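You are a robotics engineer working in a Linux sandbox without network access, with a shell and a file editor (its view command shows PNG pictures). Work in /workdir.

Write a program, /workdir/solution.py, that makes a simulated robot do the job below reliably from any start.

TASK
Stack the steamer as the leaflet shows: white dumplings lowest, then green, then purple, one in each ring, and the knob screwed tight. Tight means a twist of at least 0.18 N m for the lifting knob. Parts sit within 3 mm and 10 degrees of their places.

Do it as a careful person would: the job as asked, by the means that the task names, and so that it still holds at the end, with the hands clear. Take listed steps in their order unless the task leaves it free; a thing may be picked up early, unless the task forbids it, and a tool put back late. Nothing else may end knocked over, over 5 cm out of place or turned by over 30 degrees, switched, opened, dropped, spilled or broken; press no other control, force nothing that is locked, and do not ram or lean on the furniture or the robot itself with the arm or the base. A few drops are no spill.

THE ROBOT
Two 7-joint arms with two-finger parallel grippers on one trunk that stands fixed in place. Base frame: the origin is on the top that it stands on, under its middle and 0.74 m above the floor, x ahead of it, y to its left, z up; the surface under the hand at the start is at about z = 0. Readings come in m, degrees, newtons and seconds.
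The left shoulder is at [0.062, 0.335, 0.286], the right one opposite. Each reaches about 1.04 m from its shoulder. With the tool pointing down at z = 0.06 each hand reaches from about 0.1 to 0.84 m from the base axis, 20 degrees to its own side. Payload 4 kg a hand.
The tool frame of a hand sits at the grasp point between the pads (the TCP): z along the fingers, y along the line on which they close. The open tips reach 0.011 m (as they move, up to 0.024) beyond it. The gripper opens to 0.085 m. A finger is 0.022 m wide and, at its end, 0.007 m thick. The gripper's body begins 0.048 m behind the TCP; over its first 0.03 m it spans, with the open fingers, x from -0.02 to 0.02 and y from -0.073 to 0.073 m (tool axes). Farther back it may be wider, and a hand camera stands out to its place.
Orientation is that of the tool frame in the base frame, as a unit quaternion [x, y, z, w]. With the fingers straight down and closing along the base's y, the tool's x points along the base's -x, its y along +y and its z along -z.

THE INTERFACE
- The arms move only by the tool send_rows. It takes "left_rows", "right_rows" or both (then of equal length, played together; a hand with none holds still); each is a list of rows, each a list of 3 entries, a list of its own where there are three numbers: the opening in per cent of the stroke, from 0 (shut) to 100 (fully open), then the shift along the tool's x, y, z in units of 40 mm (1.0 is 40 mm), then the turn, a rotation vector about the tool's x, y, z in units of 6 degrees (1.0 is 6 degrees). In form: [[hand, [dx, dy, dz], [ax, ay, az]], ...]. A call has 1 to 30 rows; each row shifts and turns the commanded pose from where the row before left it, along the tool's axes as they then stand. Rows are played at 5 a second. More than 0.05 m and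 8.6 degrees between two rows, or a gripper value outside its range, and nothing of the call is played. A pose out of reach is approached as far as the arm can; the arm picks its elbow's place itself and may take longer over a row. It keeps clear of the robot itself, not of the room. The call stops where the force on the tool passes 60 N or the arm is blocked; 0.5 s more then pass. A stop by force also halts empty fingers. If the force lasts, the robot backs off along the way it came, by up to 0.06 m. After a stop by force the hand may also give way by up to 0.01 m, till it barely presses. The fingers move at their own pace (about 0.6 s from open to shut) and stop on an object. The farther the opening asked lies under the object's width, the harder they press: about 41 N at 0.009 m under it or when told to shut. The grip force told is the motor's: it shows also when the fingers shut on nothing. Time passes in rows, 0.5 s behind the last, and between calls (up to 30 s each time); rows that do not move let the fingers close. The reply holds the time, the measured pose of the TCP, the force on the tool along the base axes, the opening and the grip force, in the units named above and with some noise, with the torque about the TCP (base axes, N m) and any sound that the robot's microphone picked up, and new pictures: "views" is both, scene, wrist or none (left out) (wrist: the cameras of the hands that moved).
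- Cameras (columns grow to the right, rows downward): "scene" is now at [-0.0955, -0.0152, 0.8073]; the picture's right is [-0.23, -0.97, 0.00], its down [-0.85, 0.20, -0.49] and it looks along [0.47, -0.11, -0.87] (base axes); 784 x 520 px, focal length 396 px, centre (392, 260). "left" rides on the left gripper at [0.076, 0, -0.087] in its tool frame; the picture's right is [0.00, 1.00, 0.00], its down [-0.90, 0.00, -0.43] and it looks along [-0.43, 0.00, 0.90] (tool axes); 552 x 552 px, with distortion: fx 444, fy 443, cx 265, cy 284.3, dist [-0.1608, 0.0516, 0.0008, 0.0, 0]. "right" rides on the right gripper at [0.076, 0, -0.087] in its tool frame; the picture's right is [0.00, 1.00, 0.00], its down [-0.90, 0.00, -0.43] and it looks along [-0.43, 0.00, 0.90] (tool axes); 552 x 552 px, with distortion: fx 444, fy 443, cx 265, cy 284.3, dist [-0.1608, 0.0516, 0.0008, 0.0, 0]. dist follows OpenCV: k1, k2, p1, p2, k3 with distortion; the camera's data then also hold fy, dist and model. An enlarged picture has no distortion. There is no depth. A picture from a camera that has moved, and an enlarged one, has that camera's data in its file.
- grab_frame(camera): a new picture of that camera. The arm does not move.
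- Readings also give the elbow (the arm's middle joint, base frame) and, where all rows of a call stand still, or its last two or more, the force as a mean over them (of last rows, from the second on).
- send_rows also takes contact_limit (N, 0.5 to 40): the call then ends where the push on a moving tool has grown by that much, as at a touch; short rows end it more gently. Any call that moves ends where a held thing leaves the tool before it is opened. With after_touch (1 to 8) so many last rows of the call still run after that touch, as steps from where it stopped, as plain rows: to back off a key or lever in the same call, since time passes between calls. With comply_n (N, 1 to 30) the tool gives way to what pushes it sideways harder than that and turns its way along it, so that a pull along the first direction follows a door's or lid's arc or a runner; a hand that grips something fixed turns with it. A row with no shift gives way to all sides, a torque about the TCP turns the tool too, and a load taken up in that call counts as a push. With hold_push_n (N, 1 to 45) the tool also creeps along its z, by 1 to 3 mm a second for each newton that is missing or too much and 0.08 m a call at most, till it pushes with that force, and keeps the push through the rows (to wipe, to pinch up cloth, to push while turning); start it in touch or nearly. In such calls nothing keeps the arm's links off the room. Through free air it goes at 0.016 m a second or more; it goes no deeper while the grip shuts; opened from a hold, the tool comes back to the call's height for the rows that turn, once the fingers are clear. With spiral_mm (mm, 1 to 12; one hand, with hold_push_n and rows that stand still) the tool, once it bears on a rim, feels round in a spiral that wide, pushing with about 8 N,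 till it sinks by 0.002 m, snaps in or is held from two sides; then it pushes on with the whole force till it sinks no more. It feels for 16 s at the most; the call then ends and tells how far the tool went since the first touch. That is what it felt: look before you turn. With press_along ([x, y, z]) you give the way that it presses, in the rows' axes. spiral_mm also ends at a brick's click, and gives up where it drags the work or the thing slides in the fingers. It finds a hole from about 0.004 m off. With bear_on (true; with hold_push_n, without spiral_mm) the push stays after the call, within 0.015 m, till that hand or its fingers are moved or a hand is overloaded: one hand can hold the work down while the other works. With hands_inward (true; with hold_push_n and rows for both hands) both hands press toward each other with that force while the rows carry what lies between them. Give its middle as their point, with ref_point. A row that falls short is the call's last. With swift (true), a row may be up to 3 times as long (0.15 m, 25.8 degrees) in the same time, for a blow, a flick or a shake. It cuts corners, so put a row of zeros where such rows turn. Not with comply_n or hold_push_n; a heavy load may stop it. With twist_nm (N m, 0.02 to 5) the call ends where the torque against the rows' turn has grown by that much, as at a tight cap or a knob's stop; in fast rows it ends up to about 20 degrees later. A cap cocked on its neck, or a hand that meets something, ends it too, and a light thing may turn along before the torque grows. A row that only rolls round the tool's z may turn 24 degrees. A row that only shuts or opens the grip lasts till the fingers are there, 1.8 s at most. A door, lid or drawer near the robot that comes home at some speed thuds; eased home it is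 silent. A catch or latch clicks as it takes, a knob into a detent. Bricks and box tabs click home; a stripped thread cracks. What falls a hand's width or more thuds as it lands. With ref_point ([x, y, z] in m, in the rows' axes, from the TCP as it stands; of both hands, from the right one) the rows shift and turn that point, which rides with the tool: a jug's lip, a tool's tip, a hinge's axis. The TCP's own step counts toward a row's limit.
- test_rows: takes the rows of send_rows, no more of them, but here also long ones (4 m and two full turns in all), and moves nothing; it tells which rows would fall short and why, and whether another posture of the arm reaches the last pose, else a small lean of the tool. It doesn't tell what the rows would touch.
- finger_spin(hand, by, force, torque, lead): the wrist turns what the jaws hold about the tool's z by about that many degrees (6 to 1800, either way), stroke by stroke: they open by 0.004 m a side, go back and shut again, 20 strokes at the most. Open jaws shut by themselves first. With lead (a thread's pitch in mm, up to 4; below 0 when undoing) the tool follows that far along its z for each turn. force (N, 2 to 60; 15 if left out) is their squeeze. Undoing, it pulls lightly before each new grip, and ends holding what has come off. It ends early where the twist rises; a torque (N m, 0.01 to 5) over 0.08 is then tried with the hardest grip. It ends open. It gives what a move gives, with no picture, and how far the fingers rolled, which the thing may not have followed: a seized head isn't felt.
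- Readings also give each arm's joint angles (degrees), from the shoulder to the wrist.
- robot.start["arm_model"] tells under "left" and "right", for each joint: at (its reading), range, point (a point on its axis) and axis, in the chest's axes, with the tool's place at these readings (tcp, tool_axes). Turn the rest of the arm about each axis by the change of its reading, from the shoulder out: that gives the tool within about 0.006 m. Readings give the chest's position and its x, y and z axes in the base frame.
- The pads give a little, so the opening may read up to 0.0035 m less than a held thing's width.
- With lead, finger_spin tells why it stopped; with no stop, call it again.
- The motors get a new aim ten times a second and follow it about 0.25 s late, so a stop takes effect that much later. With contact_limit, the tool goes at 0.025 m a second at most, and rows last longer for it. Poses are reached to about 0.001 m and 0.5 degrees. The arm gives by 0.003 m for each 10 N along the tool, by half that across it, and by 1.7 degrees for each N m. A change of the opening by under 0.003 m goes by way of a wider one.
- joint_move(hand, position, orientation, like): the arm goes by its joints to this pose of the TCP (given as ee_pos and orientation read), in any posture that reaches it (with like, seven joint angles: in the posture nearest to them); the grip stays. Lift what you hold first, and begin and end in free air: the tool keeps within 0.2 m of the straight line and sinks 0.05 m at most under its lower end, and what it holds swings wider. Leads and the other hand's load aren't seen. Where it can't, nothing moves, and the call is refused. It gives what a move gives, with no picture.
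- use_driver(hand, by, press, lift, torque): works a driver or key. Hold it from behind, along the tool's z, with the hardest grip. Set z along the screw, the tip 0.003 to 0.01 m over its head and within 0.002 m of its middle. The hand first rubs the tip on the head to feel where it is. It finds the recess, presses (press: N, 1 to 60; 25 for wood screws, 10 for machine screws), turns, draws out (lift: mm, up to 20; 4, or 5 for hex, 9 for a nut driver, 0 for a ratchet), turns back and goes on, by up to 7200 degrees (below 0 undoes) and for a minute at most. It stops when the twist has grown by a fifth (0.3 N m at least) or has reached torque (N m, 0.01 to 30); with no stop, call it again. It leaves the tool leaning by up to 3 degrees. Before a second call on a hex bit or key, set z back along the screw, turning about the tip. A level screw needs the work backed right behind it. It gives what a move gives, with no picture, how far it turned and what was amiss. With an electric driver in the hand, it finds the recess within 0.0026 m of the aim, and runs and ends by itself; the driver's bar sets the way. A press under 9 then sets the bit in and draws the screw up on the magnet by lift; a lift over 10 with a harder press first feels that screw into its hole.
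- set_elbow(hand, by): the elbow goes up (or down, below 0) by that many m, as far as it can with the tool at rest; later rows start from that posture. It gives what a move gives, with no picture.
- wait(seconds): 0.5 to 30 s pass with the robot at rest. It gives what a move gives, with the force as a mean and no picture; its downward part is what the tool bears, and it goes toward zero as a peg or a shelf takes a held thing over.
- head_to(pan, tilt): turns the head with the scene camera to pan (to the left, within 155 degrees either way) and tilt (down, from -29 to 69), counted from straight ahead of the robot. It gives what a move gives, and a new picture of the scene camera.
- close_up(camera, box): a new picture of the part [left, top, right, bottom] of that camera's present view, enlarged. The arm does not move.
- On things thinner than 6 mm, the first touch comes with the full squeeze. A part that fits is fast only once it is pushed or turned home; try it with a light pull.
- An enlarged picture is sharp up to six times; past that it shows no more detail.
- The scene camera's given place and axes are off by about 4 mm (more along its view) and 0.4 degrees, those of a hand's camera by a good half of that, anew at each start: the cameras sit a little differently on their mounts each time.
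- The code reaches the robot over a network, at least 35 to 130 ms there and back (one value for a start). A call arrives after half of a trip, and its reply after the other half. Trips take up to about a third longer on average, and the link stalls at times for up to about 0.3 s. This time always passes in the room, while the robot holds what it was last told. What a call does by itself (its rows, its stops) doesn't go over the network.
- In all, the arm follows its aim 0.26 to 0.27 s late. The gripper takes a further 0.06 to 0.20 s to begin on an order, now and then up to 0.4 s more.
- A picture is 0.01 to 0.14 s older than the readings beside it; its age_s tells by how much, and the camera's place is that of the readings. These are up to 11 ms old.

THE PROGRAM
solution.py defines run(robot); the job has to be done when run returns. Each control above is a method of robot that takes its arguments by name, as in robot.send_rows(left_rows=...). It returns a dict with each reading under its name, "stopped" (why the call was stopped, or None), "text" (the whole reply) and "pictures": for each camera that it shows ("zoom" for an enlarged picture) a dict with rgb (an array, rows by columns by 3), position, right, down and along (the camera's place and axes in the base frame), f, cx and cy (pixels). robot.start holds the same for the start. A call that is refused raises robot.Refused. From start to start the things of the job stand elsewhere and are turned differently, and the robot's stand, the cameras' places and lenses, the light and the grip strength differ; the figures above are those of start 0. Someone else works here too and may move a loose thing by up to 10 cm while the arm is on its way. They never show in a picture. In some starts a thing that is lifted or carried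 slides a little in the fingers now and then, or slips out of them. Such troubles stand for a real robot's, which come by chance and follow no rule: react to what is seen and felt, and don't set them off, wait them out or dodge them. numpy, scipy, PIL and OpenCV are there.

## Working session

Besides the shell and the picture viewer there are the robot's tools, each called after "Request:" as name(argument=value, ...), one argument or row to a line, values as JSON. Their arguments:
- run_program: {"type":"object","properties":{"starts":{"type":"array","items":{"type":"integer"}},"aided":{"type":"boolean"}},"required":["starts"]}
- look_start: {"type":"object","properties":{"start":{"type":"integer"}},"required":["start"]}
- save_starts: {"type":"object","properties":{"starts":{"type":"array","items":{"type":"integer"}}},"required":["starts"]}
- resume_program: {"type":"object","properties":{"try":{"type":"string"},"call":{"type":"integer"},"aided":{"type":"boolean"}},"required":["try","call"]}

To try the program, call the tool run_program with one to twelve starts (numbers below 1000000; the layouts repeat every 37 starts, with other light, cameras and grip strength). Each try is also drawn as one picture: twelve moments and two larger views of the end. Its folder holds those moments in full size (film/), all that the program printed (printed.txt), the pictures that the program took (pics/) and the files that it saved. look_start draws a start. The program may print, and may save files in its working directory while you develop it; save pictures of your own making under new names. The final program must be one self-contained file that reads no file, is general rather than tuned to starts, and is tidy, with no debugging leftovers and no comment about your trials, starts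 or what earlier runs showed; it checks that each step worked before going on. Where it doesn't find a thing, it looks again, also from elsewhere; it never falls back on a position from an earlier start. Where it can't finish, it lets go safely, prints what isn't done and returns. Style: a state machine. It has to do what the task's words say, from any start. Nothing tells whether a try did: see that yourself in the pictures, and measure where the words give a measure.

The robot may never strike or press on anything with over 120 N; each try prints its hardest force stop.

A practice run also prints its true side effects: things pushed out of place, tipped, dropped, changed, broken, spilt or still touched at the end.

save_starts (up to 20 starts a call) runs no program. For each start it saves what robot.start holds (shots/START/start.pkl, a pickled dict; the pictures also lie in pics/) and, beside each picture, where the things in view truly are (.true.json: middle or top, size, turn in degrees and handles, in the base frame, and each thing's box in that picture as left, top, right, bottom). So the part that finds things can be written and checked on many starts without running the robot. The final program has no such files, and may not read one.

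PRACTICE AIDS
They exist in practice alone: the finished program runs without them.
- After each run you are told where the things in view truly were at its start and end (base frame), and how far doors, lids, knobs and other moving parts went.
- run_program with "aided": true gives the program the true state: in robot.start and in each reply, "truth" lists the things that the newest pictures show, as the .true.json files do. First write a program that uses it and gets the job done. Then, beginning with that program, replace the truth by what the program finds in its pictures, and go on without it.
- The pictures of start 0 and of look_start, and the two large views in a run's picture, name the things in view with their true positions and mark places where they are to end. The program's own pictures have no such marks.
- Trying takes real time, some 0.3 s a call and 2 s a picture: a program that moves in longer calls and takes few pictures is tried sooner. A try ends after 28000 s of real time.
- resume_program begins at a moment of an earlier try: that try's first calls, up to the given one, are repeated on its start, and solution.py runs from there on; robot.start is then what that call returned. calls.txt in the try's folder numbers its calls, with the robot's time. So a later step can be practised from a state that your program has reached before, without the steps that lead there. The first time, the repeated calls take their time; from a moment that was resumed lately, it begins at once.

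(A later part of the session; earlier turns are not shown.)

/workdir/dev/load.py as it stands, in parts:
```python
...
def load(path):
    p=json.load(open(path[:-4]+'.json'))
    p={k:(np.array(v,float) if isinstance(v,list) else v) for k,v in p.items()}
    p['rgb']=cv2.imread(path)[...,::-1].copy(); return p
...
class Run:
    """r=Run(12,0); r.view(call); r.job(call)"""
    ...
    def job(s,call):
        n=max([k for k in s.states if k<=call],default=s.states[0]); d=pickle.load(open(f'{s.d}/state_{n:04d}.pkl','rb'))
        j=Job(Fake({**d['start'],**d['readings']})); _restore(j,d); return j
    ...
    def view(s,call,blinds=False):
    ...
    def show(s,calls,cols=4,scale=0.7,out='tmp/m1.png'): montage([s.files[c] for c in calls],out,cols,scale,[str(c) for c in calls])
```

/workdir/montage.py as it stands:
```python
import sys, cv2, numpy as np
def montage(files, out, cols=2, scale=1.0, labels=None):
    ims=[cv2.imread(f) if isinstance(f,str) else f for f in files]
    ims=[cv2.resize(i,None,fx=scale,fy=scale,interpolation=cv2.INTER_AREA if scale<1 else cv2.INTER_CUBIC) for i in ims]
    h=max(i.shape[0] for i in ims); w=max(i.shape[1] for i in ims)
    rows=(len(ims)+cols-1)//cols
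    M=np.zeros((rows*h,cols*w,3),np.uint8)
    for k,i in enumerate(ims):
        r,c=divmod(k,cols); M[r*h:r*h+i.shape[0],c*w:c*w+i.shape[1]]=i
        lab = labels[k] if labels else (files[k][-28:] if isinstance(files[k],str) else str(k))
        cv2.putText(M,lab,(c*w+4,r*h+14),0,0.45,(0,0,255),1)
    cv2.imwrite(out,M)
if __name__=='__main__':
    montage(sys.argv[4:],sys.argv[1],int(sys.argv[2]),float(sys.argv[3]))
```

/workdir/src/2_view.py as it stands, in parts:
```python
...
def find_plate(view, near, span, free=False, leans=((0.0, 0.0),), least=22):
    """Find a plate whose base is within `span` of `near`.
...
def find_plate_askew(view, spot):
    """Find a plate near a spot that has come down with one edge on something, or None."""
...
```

```bash
cd /workdir && cat src/5_plan.py src/6_body.py
```

```text
# ---------------------------------------------------------------- the planner

TRAVEL_HEIGHT = 0.25        # of the TCP, clear of the rod
OVER_ROD = ROD_TOP + 0.025  # of a carried part's base
AZIMUTHS = np.arange(0.0, 360.0, 15.0)


@dataclass
class Obstacles:
    balls: np.ndarray = ()      # x, y, z, radius
    drums: np.ndarray = ()      # x, y, radius, bottom, top
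    boxes: list = ()

    def gap(self, spheres):
        """The least distance from each set of (n, ..., 4) spheres to any obstacle."""
        flat = spheres.reshape(-1, 4).astype(np.float32)
        gap = np.ones(len(flat), np.float32)
        low, high = flat[:, :3].min(0) - 0.12, flat[:, :3].max(0) + 0.12
        x, y, z = np.ascontiguousarray(flat[:, :3].T)
        for *centre, radius in np.asarray(self.balls, np.float32):
            if (centre > low - radius).all() and (centre < high + radius).all():
                distance = np.sqrt((x - centre[0]) ** 2 + (y - centre[1]) ** 2 + (z - centre[2]) ** 2)
                np.minimum(gap, distance - radius, out=gap)
        for cx, cy, radius, bottom, top in np.asarray(self.drums, np.float32):
            out, over = np.hypot(x - cx, y - cy) - radius, np.maximum(z - top, bottom - z)
            distance = np.hypot(np.maximum(out, 0), np.maximum(over, 0)) + np.minimum(np.maximum(out, over), 0)
            np.minimum(gap, distance, out=gap)
        for box in self.boxes:
            np.minimum(gap, box.distance(flat[:, :3]), out=gap)
        return (gap - flat[:, 3]).reshape(len(spheres), -1).min(1)


def shortfall(gap, least, wanted):
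    """What a gap costs: nothing from `wanted` up, 1 at `least`, and no way below that."""
    return np.where(gap < least, np.inf, np.maximum((wanted - gap) / (wanted - least), 0) ** 2)


@dataclass
class Leg:
    """A stretch of a route, for each of n candidates.

    `near` ones are slow and may pass close.  `parts` stands in for the planner's own.
    """

    poses: np.ndarray
    opening: float
    near: bool
    load: np.ndarray = field(default_factory=lambda: np.zeros((0, 4)))
    parts: Obstacles = None


@dataclass
class Route:
    cost: float
    legs: list              # each leg's poses, as (m, 5)
    joints: np.ndarray      # the posture at its end
    choice: int             # which goal it leads to


def straight(start, end, steps):
    share = np.linspace(0, 1, steps + 1)[1:, None]
    return start[..., None, :] * (1 - share) + end[..., None, :] * share


def swung(start, end, steps, pivot):
    """Like `straight`, but round the upright line through `pivot`."""
    poses = straight(start, end, steps)
    polar = [np.stack([bearing(pose[:, :3] - pivot), apart(pose, pivot)], -1) for pose in (start, end)]
    angle, radius = np.moveaxis(straight(*polar, steps), -1, 0)
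    poses[..., :2] = (pivot + radius[..., None] * heading(angle))[..., :2]
    return poses


def route_length(start, poses):
    """The way through (..., m, 5) poses from `start`, in full rows, as it adds up."""
    steps = np.diff(poses, axis=-2, prepend=np.broadcast_to(start, poses[..., :1, :].shape))
    return np.cumsum(np.maximum(np.linalg.norm(steps[..., :3], axis=-1) / 0.04,
                                np.linalg.norm(steps[..., 3:], axis=-1) / 8), -1)


class Planner:
    """Finds clear routes for one arm among things that stand still."""

    def __init__(self, arm, room, parts, robot):
        self.arm = arm
        self.parts = parts
        self.rims = Obstacles(boxes=room.rims())
        self.fixed = Obstacles(balls=robot, boxes=room.furniture())
        self.pillar = Obstacles(balls=arm.pillar)

    def hand_cost(self, leg, rows):
        poses = leg.poses[rows]
        spheres = placed_spheres(np.vstack([hand_spheres(leg.opening), leg.load]),
                                 poses[..., :3], tool_axes(poses))
        fixed = np.minimum(self.fixed.gap(spheres), self.pillar.gap(spheres))
        parts = (leg.parts or self.parts).gap(spheres)
        if not leg.near:
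            return 3 * shortfall(fixed, 0.012, 0.05) + 3 * shortfall(parts, 0.012, 0.035)
        body = spheres[..., FINGER_SPHERES:len(spheres[0, 0]) - len(leg.load), :]
        over_table = (body[..., 2] - body[..., 3]).min((1, 2))
        return (6 * shortfall(fixed, 0.003, 0.035) + 8 * shortfall(parts, 0.0, 0.012)
                + 8 * shortfall(self.rims.gap(spheres[:, -2:]), -0.002, 0.006)
                + shortfall(over_table, 0.012, 0.02))

    def arm_gap(self, points):
        links = self.arm.link_spheres(points)
        moving, fore = links[..., 1:, :], links[..., Arm.UPPER_SPHERES:, :]
        return np.minimum.reduce([self.fixed.gap(moving), self.parts.gap(moving), self.pillar.gap(fore)])

    def arm_cost(self, poses, points, least):
        upper = self.arm.link_spheres(points)[..., 1:Arm.UPPER_SPHERES, :]
        hand = placed_spheres(hand_spheres(0.06)[FINGER_SPHERES::2], poses[..., :3], tool_axes(poses))
        own = (np.linalg.norm(hand[..., :, None, :3] - upper[..., None, :, :3], axis=-1)
               - hand[..., :, None, 3] - upper[..., None, :, 3]).min((1, 2, 3))
        return 6 * shortfall(self.arm_gap(points), least, 0.05) + 3 * shortfall(own, 0.01, 0.04)

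    def routes(self, joints, start, goals, heights, opening, then=lambda goals: [],
               load=np.zeros((0, 4)), extra=0.0, keep=1):
        """The best clear routes from `start` to one of the `goals`, at most one to each goal.

        A route rises to one of `heights` if it starts lower, crosses, comes down on the goal, and
        goes on by the legs that `then` makes from the goals.  `extra` is each goal's own cost.
        """
        tail = then(goals)
        everyone = np.arange(len(goals))
        own_cost = extra + sum((self.hand_cost(leg, everyone) for leg in tail), np.zeros(len(goals)))
        choice, turn, height, curved = (np.array(column) for column in zip(*product(
            everyone, (-360, 0, 360), heights, (False, True))))
        ends = goals[choice]
        ends[:, 3] = start[3] + wrap(ends[:, 3] - start[3]) + turn
        usable = np.isfinite(own_cost[choice]) & (np.abs(ends[:, 3] - start[3]) < 340)
        choice, ends, height, curved = choice[usable], ends[usable], height[usable], curved[usable]
        if not len(choice):
            return []

        starts = np.tile(start, (len(ends), 1))
        up, over = (at_height(poses, np.maximum(height, poses[:, 2])) for poses in (starts, ends))
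        crossing = np.where(curved[:, None, None], swung(up, over, 18, self.arm.foot), straight(up, over, 18))
        head = [Leg(straight(starts, up, 4), opening, True), Leg(crossing, opening, False, load),
                Leg(straight(over, ends, 4), opening, True)]
        legs = head + then(ends)
        poses = np.concatenate([leg.poses for leg in legs], 1)

        postures, points, reached = self.arm.follow(np.tile(joints, (len(ends), 1)), poses)
        least = min(6, self.arm.margin(joints) - 1)
        cost = (own_cost[choice] + 0.03 * route_length(start, poses)[:, -1] + np.where(reached, 0, np.inf)
                + 4 * shortfall(self.arm.margin(postures).min(1), least, 22))

        # A hand or arm that is already too close to something must still be able to leave.
        least = min(0.012, self.arm_gap(self.arm.forward(joints[None])[2])[0] - 0.003)
        stuck = np.isinf(self.hand_cost(Leg(start[None, None], opening, True), [0])[0])
        found, order = {}, np.argsort(cost)
        order = order[np.isfinite(cost[order])]
        for first in range(0, len(order), 12):
            rows = order[first:first + 12]
            if len(found) >= keep and sorted(r.cost for r in found.values())[keep - 1] < cost[rows[0]] + 0.3:
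                break
            total = cost[rows] + self.arm_cost(poses[rows], points[rows], least)
            total += sum(self.hand_cost(leg, rows) for leg in head[int(stuck):])
            for row, value in zip(rows, total):
                if value < (found[choice[row]].cost if choice[row] in found else np.inf):
                    found[choice[row]] = Route(value, [leg.poses[row] for leg in legs],
                                               postures[row, -1], choice[row])
        return sorted(found.values(), key=lambda route: route.cost)[:keep]

    def lifts(self, joints, start):
        """Poses straight over `start`, for when there is no route; those that keep the arm clear come first."""
        ends = np.array([at_height(start, max(start[2], height)) * [1, 1, 1, 1, lean]
                         for height in (0.33, TRAVEL_HEIGHT) for lean in (1, 0.5, 0)])
        _, points, reached = self.arm.follow(np.tile(joints, (len(ends), 1)), straight(start, ends, 6))
        return ends[np.argsort(-np.minimum(self.arm_gap(points), 0.015) - 0.01 * reached, kind="stable")]

    def swing(self, joints, goal):
        """The postures by way of which the joints go to `goal`, on the clearest of a few ways."""
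        def clearness(way):
            postures = straight(np.array([joints, *way[:-1]]), np.array(way), 16).reshape(-1, 7)
            tcp, tool, points, _ = self.arm.forward(postures)
            hand = placed_spheres(hand_spheres(STROKE), tcp, tool)[None]
            gaps = [self.arm_gap(points[None]), *(things.gap(hand) for things in (self.fixed, self.parts))]
            return min(np.min(gaps), 0.025) - 0.003 * len(way)

        bends = np.arange(7) % 2 == 1
        between = (self.arm.ready_posture(), np.where(bends, joints, goal), np.where(bends, goal, joints))
        return max([[goal], *([posture, goal] for posture in between)], key=clearness)


@dataclass
class Hold:
    """How a part lies in a hand: its base in the tool's axes, the tilt of the hand at which it is
    upright, and how far the hand's azimuth is ahead of its yaw."""

    kind: Kind
    base: np.ndarray
    tilt: float
    turn: float = 0.0

    def poses(self, place, azimuth):
        """The hand's poses that stand the part on `place`."""
        return pose_with(self.base, place, azimuth, self.tilt)

    def place(self, pose):
        return pose[:3] + tool_axes(pose) @ self.base

    def load(self):
        """The part as spheres in the tool's axes."""
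        level = level_in_tool(self.tilt)
        if self.kind is not PLATE:
            return np.array([[*(self.base + 0.014 * UP @ level), 0.018]])
        rim = (0.064 * heading(np.arange(0, 360, 20)) + 0.008 * UP) @ level
        return np.column_stack([self.base + rim, np.full(len(rim), 0.009)])

    def righted(self, lean, swing):
        """The hold for setting down a part that lay at `lean`, once the hand has tilted on by `swing`."""
        waist = self.base + self.kind.waist_height(lean) * UP @ level_in_tool(self.tilt)
        base = waist - self.kind.waist_height(lean - abs(swing)) * UP @ level_in_tool(self.tilt + swing)
        return Hold(self.kind, base, self.tilt + swing, self.turn)


def level_in_tool(tilt):
    """Ahead, left and up, as rows in the axes of a tool with that tilt."""
    return tool_axes(np.array([0, 0, 0, 0, tilt]))


def usual_hold(kind, tilt, lean=0.0, turn=0.0):
    """The hold with the pads' low corner just over the ground and the part's middle well between them."""
    tip = tip_reach(kind.width)
    if lean:
        height, angle = kind.waist_height(lean), np.radians(tilt)
        depth = min((height - 0.0025 - PAD_HALF_WIDTH * abs(np.sin(angle))) / np.cos(angle), 0.009)
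        return Hold(kind, np.array([0, 0, tip - depth]) - height * UP @ level_in_tool(tilt), tilt, turn)
    side = 1 if tilt <= 0 else -1
    corner = np.array([side * PAD_HALF_WIDTH, 0, tip])
    past_middle = side * PAD_HALF_WIDTH * (1 - abs(tilt) / 50) + (0.003 if kind is PLATE else 0)
    return Hold(kind, corner - np.array([past_middle, 0, kind.foot]) @ level_in_tool(tilt), tilt, turn)


def ways_to_grip(thing, aside):
    """Grips on a part as rows of azimuth, tilt, swing and cost.

    The swing is the change of tilt that rights a fallen part; a dumpling rolls up the last of
    the way by itself, and an upturned knob is first laid on its side.  Without a swing, such a
    part is only moved to where there is more room.
    """
    if thing.lean:
        swing = 100 if thing.kind in DUMPLINGS else 90
        ends = thing.yaw + np.arange(0, 360, 45 if thing.lean == 180 else 180 if thing.kind.both_ends_alike else 360)
        righting = [(end + back + off, middle - sign * swing / 2, sign * swing, 0.2 * abs(off))
                    for end, (back, sign), middle, off in product(ends, ((0, 1), (180, -1)), (3, 9), (-12, 0, 12))]
        moving = [(thing.yaw + back + off, tilt, 0, 25 + 0.2 * abs(off))
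                  for back, tilt, off in product((0, 180), (0, -25, 30), (-25, 0, 25))]
        return np.array(righting + moving)
    tilts = (0, -20, 20, -40, 45) if aside else thing.kind.tilts
    sides = [(azimuth, 0.0) for azimuth in AZIMUTHS]
    if thing.kind is PLATE:
        sides = [(thing.yaw + between + off, 0.05 * abs(off))
                 for between in range(45, 360, 90) for off in (-12, 0, 12)]
    return np.array([(azimuth, tilt, 0, cost + 0.02 * abs(tilt - tilts[0]))
                     for tilt in tilts for azimuth, cost in sides])


def hover_over(grips):
    """Where the hand looks at a part before it goes down to these grip poses."""
    return shifted(grips, 0.045 * UP - 0.05 * tool_axes(grips)[..., 2])


def descent(kind, hovers):
    """The legs from the hover poses down to the grip, and the shutting of the fingers."""
    grips = shifted(hovers, 0.05 * tool_axes(hovers)[..., 2] - 0.045 * UP)
    above = shifted(grips, 0.03 * UP)
    return [Leg(straight(hovers, above, 2), kind.gap, True), Leg(straight(above, grips, 3), kind.gap, True),
            Leg(grips[:, None], kind.width, True)]


def withdrawal(poses):
    """Where the hand goes after letting go: up, or back from the rod if it leans towards it."""
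    back = np.where(poses[..., 4:5] > 30, 0.06, 0.0)
    return shifted(poses, (0.065 - back / 2) * UP - back * heading(poses[..., 3]))


def looking_at(point, azimuth, tilt, distance):
    """The poses from which a hand's camera has `point` in the middle of its picture."""
    return pose_with(sight_line(distance)[-1, :3], point, azimuth, tilt)


def sight_line(distance):
    """Small spheres along a hand camera's line of sight, in the tool's axes."""
    along = np.array([-np.sin(np.radians(CAMERA_LEAN)), 0, np.cos(np.radians(CAMERA_LEAN))])
    return chain(CAMERA_PLACE + 0.1 * along, CAMERA_PLACE + distance * along, [0.012] * 12)


# ---------------------------------------------------------------- the robot

class Slipped(Exception):
    """The held part has left the fingers."""


class Hindered(Exception):
    """A move ended short of its goal."""


class Hand:
    """One arm with its gripper and camera, and the pose that it was last told to take."""

    def __init__(self, body, name):
        self.body = body
        self.name = name
        self.arm = Arm(body.robot.start, name)
        self.opening = STROKE
        self.rest = self.arm.rest_posture(0)
        self.parked = False
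        self.calibrated = False
        self.aim_at(*self.frame)

    def reading(self, what):
        return np.array(self.body.readings[f"{self.name}_{what}"])

    @property
    def frame(self):
        return self.reading("ee_pos"), Rotation.from_quat(self.reading("orientation")).as_matrix()

    @property
    def pose(self):
        return pose_of(*self.frame)

    @property
    def joints(self):
        return np.radians(self.reading("joint angles"))

    def spheres(self):
        points = self.arm.forward(self.joints[None])[2][0]
        return np.vstack([placed_spheres(hand_spheres(float(self.reading("opening"))), *self.frame),
                          self.arm.link_spheres(points)])

    def aim_at(self, position, axes):
        self.aim_position, self.aim_axes = np.array(position), axes

    def correct_aim(self):
        """Draw the remembered pose towards the measured one, which scatters round the true one."""
        position, axes = self.frame
        turn = Rotation.from_matrix(axes @ self.aim_axes.T).as_rotvec()
        if np.linalg.norm(position - self.aim_position) > 0.005 or np.linalg.norm(turn) > 0.025:
            self.aim_at(position, axes)
        else:
            self.aim_at(self.aim_position + 0.4 * (position - self.aim_position),
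                        Rotation.from_rotvec(0.2 * turn).as_matrix() @ self.aim_axes)

    def sampled(self, legs, speed):
        """The poses, one for each row, that lead along the legs and ease in and out of each."""
        start, result = pose_of(self.aim_position, self.aim_axes), []
        for leg in legs:
            leg = np.array(leg, float).reshape(-1, 5)
            leg[:, 3] -= 360 * np.round((leg[0, 3] - start[3]) / 360)
            way = np.append(0, route_length(start, leg))
            if way[-1] < 0.02 and len(legs) > 1:
                continue
            full_rows = way[-1] * 0.2 / speed
            shares = np.ones(int(np.ceil(full_rows + 1)) if full_rows > 0.5 else 1)
            shares[[0, -1]] = 0.5
            stops = np.cumsum(shares) / shares.sum() * way[-1]
            result.extend(np.column_stack([np.interp(stops, way, column) for column in np.vstack([start, leg]).T]))
            start = leg[-1]
        return result

    def rows_through(self, poses):
        position, axes, rows = self.aim_position, self.aim_axes, []
        for pose in poses:
            goal = tool_axes(pose)
            turn = Rotation.from_matrix(axes.T @ goal).as_rotvec(degrees=True)
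            rows.append([100 * self.opening / STROKE, ((pose[:3] - position) @ axes / 0.04).tolist(),
                         (turn / 6).tolist()])
            position, axes = pose[:3], goal
        return rows

    def send(self, rows, **options):
        reply = self.body.call("send_rows", **{f"{self.name}_rows": rows}, **options)
        self.parked = False
        return reply["stopped"] or ("out of reach" if "out of reach" in reply["text"] else None)

    def move(self, *legs, speed=0.2, touch=None):
        """Go along the legs.  With `touch` (N), stop at a contact and return whether there was one."""
        poses = self.sampled(legs, speed)
        options = {} if touch is None else {"contact_limit": touch}
        for first in range(0, len(poses), 30):
            part = poses[first:first + 30]
            stopped = self.send(self.rows_through(part), **options)
            if stopped:
                self.aim_at(*self.frame)
                if "left the tool" in stopped:
                    raise Slipped
                if touch is None or "as much as was asked" not in stopped:
                    raise Hindered(stopped)
                return True
            self.aim_at(part[-1][:3], tool_axes(part[-1]))
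            self.correct_aim()
        return False

    def settle(self, pose, within=0.0006):
        """Go to a pose nearby, and again while the hand is off to the side."""
        for _ in range(4):
            self.move(pose, speed=0.08)
            if apart(self.pose, pose) < within:
                break

    def feel_down(self, pose, force, beyond=0.003):
        """Lower the hand to a little under a pose, slowly at the end.

        Returns how far over that pose it met something, or None.
        """
        near = shifted(pose, 0.005 * UP)
        touched = self.aim_position[2] > near[2] + 0.001 and self.move(near, speed=0.025, touch=force)
        touched = touched or self.move(shifted(pose, -beyond * UP), speed=0.007, touch=force)
        over = self.pose[2] - pose[2]
        return over if touched or over > 0.0025 - beyond else None

    def in_reach(self, *legs):
        """Whether the robot itself expects to get through these legs."""
        poses = self.sampled(legs, 0.2)
        poses = poses[(len(poses) - 1) % (1 + len(poses) // 30)::1 + len(poses) // 30]
        return not poses or "fall short" not in self.body.call(
            "test_rows", **{f"{self.name}_rows": self.rows_through(poses)})["text"]

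    def grip(self, opening):
        """Set the fingers, and return how far apart they end."""
        self.opening = opening
        self.send(self.still_rows(1))
        return float(self.reading("opening"))

    def still_rows(self, count, turn=0.0):
        return [[100 * self.opening / STROKE, [0, 0, 0], [0, 0, turn / count / 6]]] * count

    def roll(self, angle, step, **options):
        """Turn about the tool's z, by at most `step` a row.  Returns whether the twist ended it."""
        stopped = self.send(self.still_rows(max(int(np.ceil(abs(angle) / step)), 1), angle), **options)
        self.aim_at(*self.frame)
        if stopped in (None, "out of reach"):
            return False
        if "torque grew" not in stopped:
            raise Hindered(stopped)
        return True

    def feel_round(self, force, width):
        """Push down, feeling round in a spiral till the held part sinks."""
        self.send(self.still_rows(1), hold_push_n=force, spiral_mm=width / MM,
                  press_along=(-UP @ self.aim_axes).tolist())
        self.aim_at(*self.frame)

    def room_to_roll(self):
        """How far the joints let the tool turn clockwise and anticlockwise, after a move."""
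        return np.abs(self.body.readings.get(f"{self.name} joints allow a turn about the tool's z of", (150, 150)))

    def swing_to(self, joints):
        tcp, tool = (part[0] for part in self.arm.forward(joints[None])[:2])
        reply = self.body.call("joint_move", hand=self.name, position=tcp.tolist(),
                               orientation=Rotation.from_matrix(tool).as_quat().tolist(),
                               like=np.degrees(joints).tolist())
        self.parked = False
        self.aim_at(tcp, tool)
        self.correct_aim()
        if reply["stopped"]:
            raise Hindered(reply["stopped"])


class Body:
    """The robot: its newest readings, its hands, and what is known of its cameras."""

    def __init__(self, robot):
        self.robot = robot
        self.readings = robot.start
        self.hands = [Hand(self, name) for name in HANDS]
        self.mounts = {camera: np.zeros(6) for camera in ("scene", *HANDS)}
        self.tints = {camera: np.zeros(3) for camera in ("scene", *HANDS)}

    def call(self, control, **arguments):
        reply = getattr(self.robot, control)(**arguments)
        if "left_ee_pos" in reply:
            self.readings = reply
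        return reply

    def other(self, hand):
        return self.hands[1 - self.hands.index(hand)]

    def spheres(self):
        return np.vstack([TRUNK, *(part for hand in self.hands for part in (hand.arm.pillar, hand.spheres()))])

    def view(self, camera, picture, blinds=(), robot=None):
        return View(picture, self.mounts[camera], self.tints[camera],
                    self.spheres() if robot is None else robot, blinds)

    def look(self, hand, blinds=()):
        """A new view from a hand.  Its camera's place is reckoned from the TCP, by which the hand is led."""
        picture = self.call("grab_frame", camera=hand.name)["pictures"][hand.name]
        position, axes = hand.frame
        return self.view(hand.name, {**picture, "position": position + axes @ CAMERA_PLACE}, blinds)

    def turn_head(self, pan, tilt, blinds=()):
        return self.view("scene", self.call("head_to", pan=pan, tilt=tilt)["pictures"]["scene"], blinds)

    def enlarge(self, camera, view, points):
        """An enlarged view of the part of `view` that holds these points, or `view` if they are outside."""
        pixels = view.project(points)
        half = np.max(np.ptp(pixels, axis=0) / view.size) * view.size / 2
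        half = np.clip(half, view.size / 12, view.size / 2 - 1)
        middle = (pixels.min(0) + pixels.max(0)) / 2
        if (middle < 0).any() or (middle > view.size).any():
            return view
        middle = np.clip(middle, half, view.size - half)
        box = [int(round(edge)) for edge in (*(middle - half), *(middle + half))]
        picture = self.call("close_up", camera=camera, box=box)["pictures"]["zoom"]
        return self.view(camera, {**picture, "position": view.picture["position"]}, view.blinds)
```

```bash
cd /workdir && cat src/4_arm.py && grep -n "" runs/033_start79/printed.txt | cut -c1-220 | sed -n 1,400p | grep -v "^.*settle" | awk 'NR>60' | head -220
```

```text
# ---------------------------------------------------------------- the arms

STROKE = 0.085
PAD_HALF_WIDTH = 0.011
CAMERA_PLACE = np.array([0.0757, 0.0, -0.0873])
CAMERA_LEAN = 25.5          # at this tilt a hand's camera looks straight down


def tool_axes(poses):
    """The tool's axes, as columns, for (..., 5) poses."""
    ahead, tilt = heading(poses[..., 3]), np.radians(poses[..., 4:5])
    x = np.cos(tilt) * ahead + np.sin(tilt) * UP
    z = np.sin(tilt) * ahead - np.cos(tilt) * UP
    return np.stack([x, np.cross(z, x), z], -1)


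def pose_of(position, axes):
    return np.array([*position, bearing(np.cross(UP, axes[:, 1])),
                     np.degrees(np.arctan2(axes[2, 0], -axes[2, 2]))])


def pose_with(point_in_tool, point, azimuth, tilt):
    """The poses at that azimuth and tilt that bring a point of the tool to `point`."""
    azimuth, tilt = np.broadcast_arrays(azimuth, tilt)
    poses = np.zeros((*azimuth.shape, 5))
    poses[..., 3], poses[..., 4] = azimuth, tilt
    poses[..., :3] = point - (tool_axes(poses) @ point_in_tool[..., None])[..., 0]
    return poses


def shifted(poses, shift):
    poses = np.array(poses, float)
    poses[..., :3] += shift
    return poses


def at_height(poses, height):
    poses = np.array(poses, float)
    poses[..., 2] = height
    return poses


def tip_reach(opening):
    """How far the fingertips stand beyond the TCP at this opening."""
    return 0.0243 - 0.057 + np.sqrt(0.057 ** 2 - (opening / 2 - 0.006) ** 2)


def hand_spheres(opening):
    """The hand as spheres (x, y, z, radius) in the tool's axes; the fingers come first."""
    inner, tip = opening / 2 / MM, tip_reach(opening) / MM
    finger = [(x, inner + 3.5, tip - 3.5, 3.7) for x in (-7.5, 0, 7.5)]
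    finger += [(x, inner + 7, tip - back, 7.5) for x in (-4.5, 4.5) for back in (12, 22, 32)]
    links = [(x, y, z, r) for x in (-7, 7) for y, z, r in
             ((inner + 12, tip - 42, 12), (inner + 21, tip - 52, 12), (inner / 2 + 37, -52, 13),
              (inner / 4 + 48, -70, 13), (48, -86, 13), (inner / 2 + 15, -48, 12))]
    links += [(0, 20, -68, 22), (0, 22, -92, 23), (55, 26, -149, 25)]
    middle = [(0, 0, -112, 41), (-40, 0, -93, 16), (-40, 0, -109, 16), (82, 0, -98, 21),
              (55, 0, -116, 16), (55, 0, -149, 24), (0, 0, -150, 45), (0, 0, -195, 46),
              (0, 0, -245, 48), (0, 0, -305, 57)]
    mirrored = [(x, side * y, z, r) for x, y, z, r in finger + links for side in (-1, 1)]
    return np.array(mirrored + middle) * MM


FINGER_SPHERES = 18


def placed_spheres(spheres, position, axes):
    centres = position[..., None, :] + spheres[:, :3] @ np.swapaxes(axes, -1, -2)
    return np.concatenate([centres, np.broadcast_to(spheres[:, 3:], (*centres.shape[:-1], 1))], -1)


def chain(start, end, radii):
    """Spheres of these radii, evenly spaced between two points."""
    share = np.linspace(0, 1, len(radii))[:, None]
    centres = start[..., None, :] * (1 - share) + end[..., None, :] * share
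    return np.concatenate([centres, np.broadcast_to(np.array(radii)[:, None], (*centres.shape[:-1], 1))], -1)


# The trunk: its foot, the bracket on it, the pole and the head.
TRUNK = np.vstack([
    [(0, 0, 0, 0.054), (0, 0, 0.025, 0.054), (0, 0, 0.062, 0.044), (-0.12, 0, 0.82, 0.09)],
    *(chain(np.array([-0.02, y, 0.095]), np.array([0.056, y, 0.095]), [0.016] * 5) for y in (-0.013, 0.013)),
    chain(np.array([-0.01, 0, 0.11]), np.array([-0.16, 0, 0.74]), [0.022] * 24)])


class Arm:
    """The kinematics of one arm, for many postures at once.  Joint angles are in radians."""

    UPPER_SPHERES = 9

    def __init__(self, start, name):
        model = start["arm_model"][name]
        origin, chest = np.array(start["chest position"]), np.array(start["chest axes"])
        self.name = name
        self.zero, self.limits = np.radians(model["at"]), np.radians(model["range"])
        self.points = origin + np.array(model["point"]) @ chest
        self.axes = np.array(model["axis"]) @ chest
        self.axes /= np.linalg.norm(self.axes, axis=1)[:, None]
        self.cross = np.cross(np.eye(3)[None], self.axes[:, None])
        self.tcp = origin + np.array(model["tcp"]) @ chest
        self.tool = Rotation.from_matrix((np.array(model["tool_axes"]) @ chest).T).as_matrix()
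        self.foot = self.points[0] * [1, 1, 0]
        self.pillar = chain(self.foot, self.foot + self.points[1, 2] * UP, [0.05] * 8 + [0.056, 0.06, 0.06])

    def forward(self, joints):
        """The TCP, the tool's axes, and each joint's point and axis."""
        turn, shift = np.broadcast_to(np.eye(3), (len(joints), 3, 3)), np.zeros((len(joints), 3))
        points, axes = [], []
        for point, axis, cross, angle in zip(self.points, self.axes, self.cross, (joints - self.zero).T):
            points.append(turn @ point + shift)
            axes.append(turn @ axis)
            turn = turn @ (np.eye(3) + np.sin(angle)[:, None, None] * cross
                           + (1 - np.cos(angle))[:, None, None] * (cross @ cross))
            shift = points[-1] - turn @ point
        return turn @ self.tcp + shift, turn @ self.tool, np.stack(points, 1), np.stack(axes, 1)

    def follow(self, joints, poses):
        """The postures (n, m, 7) in which the arm passes through (n, m, 5) poses with the least
        motion of its joints, their joint points, and whether each way is reached throughout."""
        postures, places, reached = [], [], np.ones(len(joints), bool)
        for pose in np.swapaxes(poses, 0, 1):
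            goal = tool_axes(pose)
            for _ in range(3):
                tcp, tool, points, axes = self.forward(joints)
                turn = np.cross(np.swapaxes(tool, 1, 2), np.swapaxes(goal, 1, 2)).sum(1) / 2
                error = np.hstack([pose[:, :3] - tcp, 0.3 * turn])
                jacobian = np.concatenate([np.cross(axes, tcp[:, None] - points), 0.3 * axes], 2)
                square = np.swapaxes(jacobian, 1, 2) @ jacobian + 2e-5 * np.eye(6)
                step = (jacobian @ np.linalg.solve(square, error[..., None]))[..., 0]
                joints = joints + step / np.maximum(np.abs(step).max(1) / 0.5, 1)[:, None]
            reached &= np.linalg.norm(error, axis=1) < 0.003
            postures.append(joints)
            places.append(points)
        return np.stack(postures, 1), np.stack(places, 1), reached

    def margin(self, joints):
        """How far the nearest joint is from the end of its range, in degrees.

        The last of the elbow's range gives little reach, and counts for less.
        """
        down = (joints - self.limits[:, 0]) * [1, 1, 1, 0.4, 1, 1, 1]
        return np.degrees(np.minimum(down, self.limits[:, 1] - joints).min(-1))

    def link_spheres(self, points):
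        """The upper arm (first) and the forearm as spheres."""
        upper = chain(points[..., 1, :], points[..., 3, :], [0.056] * 8 + [0.064])
        fore = chain(points[..., 3, :], points[..., 5, :], [0.05] * 7)[..., 1:-1, :]
        return np.concatenate([upper, fore], -2)

    def spheres(self, joints, opening):
        """The whole arm in one posture, without its pillar."""
        tcp, tool, points, _ = self.forward(joints[None])
        return np.vstack([placed_spheres(hand_spheres(opening), tcp[0], tool[0]), self.link_spheres(points[0])])

    def rest_posture(self, outward):
        """The arm folded high above its pillar, turned outward by that many degrees."""
        swing = outward * np.sign(self.foot[1]) * np.sign(self.axes[0, 2])
        return np.radians([swing, -20, 0, 96, 0, 104, 0])

    def ready_posture(self):
        """The arm high and leaning forward, so that reaching out need not spin its shoulder round."""
        return self.rest_posture(-10) + np.radians([0, 32, 0, -18, 0, -14, 0])

    def pose_at(self, joints):
        return pose_of(*(part[0] for part in self.forward(joints[None])[:2]))

61:    stacked 2 stand [0.4013 0.1278 0.    ] 3.3 offs [1.0] loose on it []
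62:[ 184.3] #134 choose
63:    pick right white dumpling [ 0.1945 -0.0899  0.004 ] grip [  0. -25.] cost 1.8 rest   cpu 0.3
64:[ 184.3] #134 approach
65:    sight 141 True [ 0.1951 -0.0911  0.004 ] d [ 0.6313 -1.1514] ('white du', [0.195, -0.092, 0.019], -43.0, 0)
66:[ 198.0] #141 grasp
67:    sight 143 True [ 0.1949 -0.0921  0.004 ] d [-0.2254 -1.0712] ('white du', [0.195, -0.092, 0.019], -43.0, 0)
68:   c 145 send_rows right [0.1994, -0.0929, 0.0344] F [0.5, -0.1, 0.2] M [-0.01, -0.01, -0.02] op 0.0544 0.1  {} 
69:[ 205.2] #146 carry
70:[ 214.4] #149 set_in_ring
71:   c 153 send_rows right [0.3526, 0.1251, 0.0648] F [0.2, 0.3, -0.7] M [0.03, -0.04, -0.03] op 0.0378 13.7  {} 
72:   c 154 send_rows right [0.3513, 0.1254, 0.0603] F [0.6, 0.2, 0.4] M [0.02, -0.04, -0.03] op 0.0378 14.2 stopped in row 6 (right hand): TOUCH {} 
73:    felt -0.1 off [-0.093   0.0094]
74:[ 222.7] #156 inspect
75:    stacked 3 stand [0.4009 0.1279 0.    ] 2.6 offs [0.3, 1.0] loose on it []
76:[ 236.1] #163 choose
77:    pick right white dumpling [ 0.3644 -0.2515  0.    ] grip [-30. -16.] cost 1.5 rest   cpu 0.4
78:[ 236.1] #163 approach
79:    sight 170 True [ 0.3655 -0.2522  0.    ] d [ 1.1666 -0.6965] ('white du', [0.366, -0.253, 0.015], -38.0, 0)
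80:[ 249.2] #170 grasp
81:    sight 172 True [ 0.366  -0.2527  0.    ] d [ 0.4879 -0.4512] ('white du', [0.366, -0.253, 0.015], -38.0, 0)
82:   c 177 send_rows right [0.3685, -0.2546, 0.0298] F [-0.1, 0.1, -0.2] M [0.05, 0.04, 0.01] op 0.0545 0.1  {} 
83:[ 258.1] #178 carry
84:[ 264.6] #181 set_in_ring
85:   c 187 send_rows right [0.4498, 0.1285, 0.064] F [-0.2, -0.1, -0.4] M [0.0, -0.03, 0.05] op 0.0393 16.7  {} 
86:   c 188 send_rows right [0.4499, 0.1297, 0.0608] F [-0.2, 0.1, 1.2] M [0.0, -0.02, -0.01] op 0.0393 17.7 stopped in row 6 (right hand): TOUCH {} 
87:    felt 0.7 off [-0.2672  1.2449]
88:[ 274.1] #190 inspect
89:    stacked 4 stand [0.4009 0.1278 0.    ] 2.6 offs [0.3, 1.0, 1.3] loose on it []
90:[ 286.5] #197 choose
91:    pick right white dumpling [ 0.4979 -0.2714  0.    ] grip [ 60. -16.] cost 2.5 rest   cpu 0.8
92:[ 286.5] #197 approach
93:    sight 204 True [ 0.4986 -0.2719  0.    ] d [ 0.6874 -0.4514] ('white du', [0.499, -0.272, 0.015], -140.0, 0)
94:[ 300.0] #204 grasp
95:    sight 206 True [ 0.4989 -0.2724  0.    ] d [ 0.2657 -0.561 ] ('white du', [0.499, -0.272, 0.015], -140.0, 0)
96:   c 211 send_rows right [0.5006, -0.2698, 0.0295] F [0.0, 0.0, -0.3] M [-0.01, 0.04, 0.03] op 0.054 0.1  {} 
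97:[ 308.7] #212 carry
98:[ 315.6] #215 set_in_ring
99:   c 221 send_rows right [0.398, 0.1768, 0.0653] F [0.2, -0.3, -0.2] M [0.0, -0.02, -0.04] op 0.0387 14.2  {} 
100:   c 222 send_rows right [0.3984, 0.177, 0.0605] F [-0.2, -0.5, 1.6] M [-0.01, 0.0, 0.03] op 0.0387 14.0 stopped in row 7 (right hand): TOUCH {} 
101:    felt 0.8 off [0.8222 0.4776]
102:[ 324.9] #224 inspect
103:    stacked 5 stand [0.4012 0.1277 0.    ] 2.6 offs [0.3, 1.0, 1.0, 1.4] loose on it []
104:[ 335.3] #230 choose
105:    pick right sleeve [0.1406 0.1146 0.    ] grip [135.  50.] cost 3.9 rest   cpu 1.0
106:[ 335.3] #230 approach
107:    sight 237 True [0.1394 0.1136 0.    ] d [-1.182 -1.005] ('spacer s', [0.139, 0.114, 0.016], -73.0, 0)
108:[ 351.0] #237 grasp
109:    sight 239 True [0.1392 0.1141 0.    ] d [-0.1902  0.5638] ('spacer s', [0.139, 0.114, 0.016], -73.0, 0)
110:   c 241 send_rows right [0.1465, 0.1054, 0.0362] F [-0.6, 0.4, -0.7] M [-0.03, 0.0, 0.02] op 0.0374 0.2  {} 
111:[ 356.7] #242 carry
112:[ 361.6] #245 thread_on
113:   c 247 send_rows right [0.4083, 0.1177, 0.0894] F [0.6, 0.1, -0.2] M [-0.03, -0.03, -0.01] op 0.0202 35.4  {} 
114:   c 248 send_rows right [0.407, 0.1175, 0.087] F [0.2, 0.5, -0.7] M [-0.03, 0.02, 0.01] op 0.0202 35.8  {} 
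115:   c 249 send_rows right [0.4083, 0.1182, 0.0796] F [-0.3, -0.3, -0.1] M [0.01, 0.0, -0.02] op 0.0202 36.3 stopped in row 10 (right hand): TOUCH {} 
116:    felt -1.4 off [1.0184 0.0818]
117:[ 375.2] #251 inspect
118:    stacked 6 stand [0.4011 0.1277 0.    ] 2.6 offs [0.3, 0.9, 1.0, 1.3] loose on it []
119:[ 388.2] #258 choose
120:    pick left plate [0.25  0.512 0.004] grip [134.8742  50.    ] cost 1.9    cpu 0.5
121:[ 388.2] #258 approach
122:    sight 261 True [0.2499 0.5117 0.004 ] d [-0.0942 -0.3324] ('steaming', [0.25, 0.512, 0.013], -90.0, 0)
123:[ 394.6] #261 grasp
124:    sight 263 True [0.2497 0.5122 0.004 ] d [-0.2332  0.5029] ('steaming', [0.25, 0.512, 0.013], -90.0, 0)
125:   c 265 send_rows left [0.2558, 0.5075, 0.0316] F [-0.5, 1.0, -0.5] M [0.02, -0.01, 0.01] op 0.0309 0.1  {} 
126:[ 401.5] #266 carry
127:DROP 269 plate [  0.2877   0.42     0.2398 114.8431  49.7863]
128:    RAISED Slipped()
129:[ 406.7] #270 recover
130:[ 409.3] #272 inspect
131:    stacked 6 stand [0.4013 0.1272 0.    ] 2.6 offs [0.4, 0.8, 0.9, 1.4] loose on it []
132:[ 412.2] #275 choose
133:    pick left plate [0.2845 0.4265 0.004 ] grip [115.1247  50.    ] cost 1.8    cpu 0.2
134:[ 412.2] #275 approach
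135:    sight 278 True [0.3045 0.4282 0.004 ] d [20.008  1.639] ('steaming', [0.264, 0.479, 0.013], -97.0, 0)
136:[ 416.7] #278 choose
137:    pick left plate [0.3045 0.4282 0.004 ] grip [128.1899  50.    ] cost 1.4    cpu 0.1
138:[ 416.7] #278 approach
139:    sight 281 True [0.3045 0.4284 0.004 ] d [0.0157 0.2475] ('steaming', [0.264, 0.479, 0.013], -97.0, 0)
140:[ 419.5] #281 grasp
141:    sight 283 True [0.3045 0.4283 0.004 ] d [-0.0705 -0.1082] ('steaming', [0.264, 0.479, 0.013], -97.0, 0)
142:   c 287 send_rows left [0.3102, 0.4227, 0.0316] F [0.9, 0.4, 0.0] M [0.02, 0.03, -0.02] op 0.031 0.1  {} 
143:[ 431.2] #290 choose
144:    pick left plate [0.3045 0.4283 0.004 ] grip [128.1688  50.    ] cost 4.4    cpu 0.1
145:[ 431.2] #290 approach
146:    sight 293 True [0.3044 0.4282 0.004 ] d [-0.0391 -0.0603] ('steaming', [0.264, 0.479, 0.013], -97.0, 0)
147:[ 432.6] #293 grasp
148:    sight 295 True [0.3043 0.4284 0.004 ] d [-0.1283  0.153 ] ('steaming', [0.264, 0.479, 0.013], -97.0, 0)
149:   c 297 send_rows left [0.3093, 0.4216, 0.0318] F [-0.4, -0.1, -0.7] M [-0.07, 0.0, -0.02] op 0.0308 0.1  {} 
150:[ 442.4] #300 choose
151:    pick right plate [0.416  0.5117 0.004 ] grip [64.8927 50.    ] cost 4.8 rest   cpu 0.8
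152:[ 442.4] #300 approach
153:    sight 307 True [0.4161 0.5123 0.004 ] d [0.1636 0.6533] ('steaming', [0.416, 0.512, 0.013], -70.0, 0)
154:[ 460.0] #307 grasp
155:    sight 309 True [0.4163 0.5124 0.004 ] d [0.193 0.101] ('steaming', [0.416, 0.512, 0.013], -70.0, 0)
156:   c 312 send_rows right [0.4125, 0.5044, 0.0323] F [-0.9, 0.5, 0.5] M [-0.01, -0.01, -0.01] op 0.0313 0.1  {} 
157:[ 467.9] #313 carry
158:[ 473.6] #316 thread_on
159:    held 317 True [ 0.0826 -0.0814 -0.3838] tilt 0.2 turn 0.0
160:   c 322 send_rows right [0.4078, 0.1216, 0.108] F [0.2, 3.8, -1.0] M [0.03, 0.02, 0.0] op 0.0223 36.0  {} 
161:   c 323 send_rows right [0.4081, 0.1217, 0.1041] F [-0.6, 2.2, 0.5] M [0.02, -0.02, 0.01] op 0.0223 36.5 stopped in row 8 (right hand): TOUCH {} 
162:    felt 0.5 off [0.2787 0.4825]
163:[ 487.4] #325 inspect
164:    stacked 7 stand [0.4012 0.1278 0.    ] 2.6 offs [] loose on it []
165:[ 499.4] #332 choose
166:    pick left green dumpling [ 0.3092 -0.0508  0.004 ] grip [ 15. -16.] cost 0.9    cpu 0.3
167:[ 499.4] #332 approach
168:    sight 335 True [ 0.308  -0.0521  0.004 ] d [-1.1708 -1.2611] ('green du', [0.309, -0.052, 0.019], -154.0, 0)
169:[ 503.6] #335 grasp
170:    sight 337 True [ 0.308  -0.0519  0.004 ] d [0.0138 0.1571] ('green du', [0.309, -0.052, 0.019], -154.0, 0)
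171:   c 339 send_rows left [0.3114, -0.0517, 0.0345] F [-0.6, -0.2, -0.1] M [0.01, -0.03, 0.04] op 0.0543 0.0  {} 
172:[ 510.1] #340 carry
173:[ 515.6] #343 set_in_ring
174:   c 347 send_rows left [0.4501, 0.1288, 0.1142] F [0.0, -0.1, -0.4] M [-0.02, 0.0, 0.0] op 0.0387 13.5  {} 
175:   c 348 send_rows left [0.4508, 0.13, 0.1075] F [0.1, 0.1, 0.2] M [0.01, 0.01, 0.0] op 0.0384 13.9 stopped in row 7 (left hand): TOUCH {} 
176:    felt -1.2 off [0.2213 0.9858]
177:[ 523.9] #350 inspect
178:    stacked 8 stand [0.4008 0.1277 0.    ] 2.6 offs [0.9] loose on it []
179:[ 526.7] #353 choose
180:    pick right green dumpling [ 0.5087 -0.1854  0.    ] grip [-15. -16.] cost 1.0 rest   cpu 0.3
181:[ 526.7] #353 approach
182:    sight 360 True [ 0.5083 -0.1848  0.    ] d [-0.3775  0.6211] ('green du', [0.509, -0.185, 0.015], -41.0, 0)
183:[ 539.1] #360 grasp
184:    sight 362 True [ 0.5083 -0.185   0.    ] d [-0.0109 -0.1953] ('green du', [0.509, -0.185, 0.015], -41.0, 0)
185:   c 364 send_rows right [0.5132, -0.1851, 0.0314] F [0.5, 0.1, -0.9] M [0.01, -0.01, -0.01] op 0.0541 0.0  {} 
186:[ 545.4] #365 carry
187:[ 551.7] #368 set_in_ring
188:   c 371 send_rows right [0.403, 0.0757, 0.1147] F [-1.0, -0.1, -0.3] M [0.02, 0.04, -0.01] op 0.0391 17.5  {} 
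189:   c 372 send_rows right [0.4034, 0.0766, 0.1094] F [-0.4, 1.0, 1.2] M [0.04, -0.03, 0.03] op 0.0391 17.2 stopped in row 7 (right hand): TOUCH {} 
190:    felt -0.2 off [0.4888 0.552 ]
191:[ 559.6] #374 inspect
192:    stacked 9 stand [0.4009 0.128  0.    ] 2.5 offs [0.6, 0.8] loose on it []
193:[ 573.5] #381 choose
194:    pick right green dumpling [ 0.2679 -0.2595  0.    ] grip [ 15. -25.] cost 1.5 rest   cpu 0.3
195:[ 573.5] #381 approach
196:    sight 388 True [ 0.2698 -0.2585  0.    ] d [1.869  1.0652] ('green du', [0.27, -0.258, 0.015], -18.0, 0)
197:[ 586.8] #388 grasp
198:    sight 390 True [ 0.2697 -0.2581  0.    ] d [-0.0726  0.3515] ('green du', [0.27, -0.258, 0.015], -18.0, 0)
199:   c 394 send_rows right [0.2756, -0.2573, 0.0312] F [-0.1, -0.8, 1.1] M [0.01, 0.02, 0.02] op 0.0546 0.0  {} 
200:[ 595.0] #395 carry
201:DROP 397 green dumpling [  0.2759  -0.2587   0.2311  14.8491 -24.8733]
202:    RAISED Slipped()
203:[ 599.0] #398 recover
204:[ 601.8] #400 inspect
205:    stacked 9 stand [0.4009 0.1278 0.    ] 2.6 offs [0.7, 0.8] loose on it []
206:[ 609.1] #406 choose
207:    pick right green dumpling [ 0.0716 -0.1662  0.    ] grip [ 60. -35.] cost 2.3 rest   cpu 0.3
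208:[ 609.1] #406 approach
209:    sight 413 True [ 0.0728 -0.1662  0.    ] d [1.1769 0.0259] ('green du', [0.073, -0.166, 0.015], 158.0, 0)
210:[ 622.9] #413 grasp
211:    sight 415 True [ 0.0732 -0.1665  0.    ] d [ 0.3952 -0.2489] ('green du', [0.073, -0.166, 0.015], 158.0, 0)
212:   c 418 send_rows right [0.076, -0.1599, 0.0314] F [0.3, 0.3, 0.6] M [0.03, -0.01, 0.03] op 0.0545 0.1  {} 
213:[ 630.6] #419 carry
214:[ 638.2] #422 set_in_ring
215:   c 426 send_rows right [0.3489, 0.1266, 0.1139] F [0.5, -0.1, -1.0] M [-0.02, 0.01, -0.02] op 0.0394 17.4  {} 
216:   c 427 send_rows right [0.3487, 0.127, 0.1101] F [0.2, -0.1, 0.7] M [0.03, 0.01, -0.06] op 0.0394 17.0 stopped in row 6 (right hand): TOUCH {} 
217:    felt 0.6 off [0.0576 0.8025]
218:[ 645.8] #429 inspect
219:    stacked 10 stand [0.4011 0.1279 0.    ] 2.5 offs [0.9, 0.6, 0.7] loose on it []
220:[ 658.7] #436 choose
221:[ 658.7] #436 examine
222:[ 671.8] #443 choose
223:[ 671.8] #443 examine
224:    rests 452 2 green dumpling (array([ 0.2679, -0.3111,  0.    ]), 0, 0.0, np.float32(0.9194014)) ('green du', [0.268, -0.311, 0.015], 6.0, 0)
225:[ 684.5] #452 choose
226:    pick left green dumpling [ 0.2679 -0.3111  0.    ] grip [ 75. -25.] cost 2.1    cpu 1.0
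227:[ 684.5] #452 approach
228:    sight 455 True [ 0.2675 -0.3116  0.    ] d [-0.4229 -0.4856] ('green du', [0.268, -0.311, 0.015], 6.0, 0)
229:[ 687.3] #455 grasp
230:    sight 457 True [ 0.2676 -0.3121  0.    ] d [ 0.0549 -0.5751] ('green du', [0.268, -0.311, 0.015], 6.0, 0)
231:   c 462 send_rows left [0.2678, -0.3064, 0.0313] F [0.6, -0.3, 0.2] M [-0.01, 0.02, -0.03] op 0.0544 0.0  {} 
232:[ 695.6] #463 carry
233:[ 702.6] #466 set_in_ring
234:   c 471 send_rows left [0.3984, 0.1783, 0.1142] F [0.3, 0.9, -1.6] M [0.01, 0.04, 0.0] op 0.0386 15.6  {} 
235:   c 472 send_rows left [0.3998, 0.1785, 0.1105] F [1.0, 0.1, 0.6] M [-0.01, 0.01, 0.0] op 0.0386 15.5 stopped in row 6 (left hand): TOUCH {} 
236:    felt 0.9 off [ 0.5455 -0.1259]
237:[ 711.1] #474 inspect
238:    stacked 11 stand [0.4014 0.1275 0.    ] 2.4 offs [0.9, 0.7, 0.8, 0.8] loose on it []
239:[ 714.0] #477 choose
240:    pick left sleeve [0.1594 0.1566 0.    ] grip [90. 50.] cost 2.4    cpu 0.2
241:[ 714.0] #477 approach
242:    sight 480 True [0.1594 0.1567 0.    ] d [-0.0601  0.0526] ('spacer s', [0.143, 0.346, 0.016], 105.0, 0)
243:[ 718.2] #480 grasp
244:    sight 482 True [0.1594 0.1577 0.    ] d [0.0472 0.9878] ('spacer s', [0.143, 0.346, 0.016], 105.0, 0)
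245:   c 487 send_rows left [0.1594, 0.147, 0.0352] F [-0.3, -0.2, 0.2] M [-0.01, -0.01, -0.01] op 0.0383 0.1  {} 
246:[ 726.5] #488 carry
247:DROP 490 sleeve [ 0.1593  0.148   0.2456 89.9265 49.8331]
248:    RAISED Slipped()
249:[ 730.4] #491 recover
250:[ 732.8] #493 inspect
251:    cpu 2.0
252:    stacked 11 stand [0.4013 0.1279 0.    ] 2.5 offs [0.8, 0.7, 0.9, 0.9] loose on it []
253:[ 748.6] #500 choose
254:[ 748.6] #500 examine
255:    rests 516 3 sleeve (array([0.1596, 0.1544, 0.    ]), 0, 0.0, np.float32(1.0053213)) ('spacer s', [0.143, 0.346, 0.016], 105.0, 0)
256:    cpu 2.8
257:[ 779.8] #516 choose
258:    pick left sleeve [0.1596 0.1544 0.    ] grip [-210.   50.] cost 3.3 rest   cpu 0.2
259:[ 779.8] #516 approach
260:    sight 524 True [0.1593 0.154  0.    ] d [-0.2944 -0.467 ] ('spacer s', [0.143, 0.346, 0.016], 105.0, 0)
261:    cpu 2.0
262:[ 803.1] #524 grasp
263:    sight 526 True [0.1595 0.1544 0.    ] d [0.1753 0.4844] ('spacer s', [0.143, 0.346, 0.016], 105.0, 0)
264:   c 528 send_rows left [0.1689, 0.1483, 0.0364] F [0.1, 0.2, 0.8] M [-0.03, 0.02, -0.01] op 0.0386 0.1  {} 
265:[ 812.0] #529 carry
266:[ 817.5] #532 thread_on
267:   c 535 send_rows left [0.4086, 0.1366, 0.1349] F [-0.4, 0.4, 0.2] M [0.01, -0.01, -0.01] op 0.0212 35.4  {} 
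268:   c 536 send_rows left [0.4086, 0.1366, 0.1291] F [-0.6, 0.8, 0.4] M [0.01, -0.01, 0.03] op 0.0212 35.6 stopped in row 8 (left hand): TOUCH {} 
269:    felt -0.3 off [-0.3375  0.363 ]
270:[ 828.7] #538 inspect
271:    stacked 12 stand [0.4017 0.1279 0.    ] 2.4 offs [1.0, 0.9, 0.6, 0.9] loose on it []
272:[ 830.5] #541 choose
273:    pick right plate [0.3043 0.4284 0.004 ] grip [128.1782  50.    ] cost 11.7 rest   cpu 0.4
274:[ 830.5] #541 approach
275:    sight 547 True [0.3041 0.4286 0.004 ] d [-0.1709  0.2275] ('steaming', [0.264, 0.479, 0.013], -97.0, 0)
276:[ 845.5] #547 grasp
277:    sight 549 True [0.3042 0.4288 0.004 ] d [0.0915 0.148 ] ('steaming', [0.264, 0.479, 0.013], -97.0, 0)
278:   c 552 send_rows right [0.3085, 0.4227, 0.033] F [0.4, -0.4, 0.2] M [0.01, 0.02, 0.02] op 0.0314 0.0  {} 
279:[ 858.0] #555 choose
280:[ 858.0] #555 search
```

```bash
cd /workdir && sed -n 280,330p runs/033_start79/printed.txt | cut -c1-220; cat > tmp/p1.py <<'E'
exec(open('/workdir/dev/load.py').read())
r=Run(33,79)
v=r.view(278); j=r.job(275)
at=np.array([0.2845,0.4265,0.004])
for span in (0.03,0.11):
    f=find_plate(v,at,span); print(span, f and (f.at,f.yaw,len(f.dots)))
f=find_plate_askew(v,at); print(f and (f.at,f.lean,len(f.dots)))
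r.show([278,281,283,293],cols=4,scale=0.8)
print([c for c in r.calls if c>550])
E
python tmp/p1.py
```

```text
[ 858.0] #555 search
    cpu 7.6
    stand [0.4017 0.1279 0.    ] 2.4 {'plate': 1, 'white ': 0, 'green ': 0, 'purple': 4, 'sleeve': 0, 'knob': 1}
[ 861.0] #559 choose
[ 861.0] #559 search
    cpu 4.9
    stand [0.4017 0.1279 0.    ] 2.4 {'plate': 1, 'white ': 0, 'green ': 0, 'purple': 4, 'sleeve': 1, 'knob': 1}
[ 883.7] #566 choose
[ 883.7] #566 search
    cpu 11.7
    stand [0.4017 0.1279 0.    ] 2.4 {'plate': 1, 'white ': 0, 'green ': 0, 'purple': 4, 'sleeve': 1, 'knob': 1}
[ 900.1] #573 choose
    RAISED CannotFinish('could not find a clear way to a plate')
Stopped: could not find a clear way to a plate.
[ 900.1] #573 give_up
[ 900.1] #573 finish
Not done: plate, purple dumpling, purple dumpling, purple dumpling, purple dumpling, sleeve, knob.
                                                                                                                                                                                                                            
END stacked 12 clock 909.9
0.03 (array([0.3045, 0.4282, 0.004 ]), np.float64(83.18660612141905), 31)
0.11 (array([0.2643, 0.4793, 0.004 ]), np.float64(83.20416472523593), 82)
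None
[556, 557, 558, 559, 566, 567, 568, 569, 570, 573]
```

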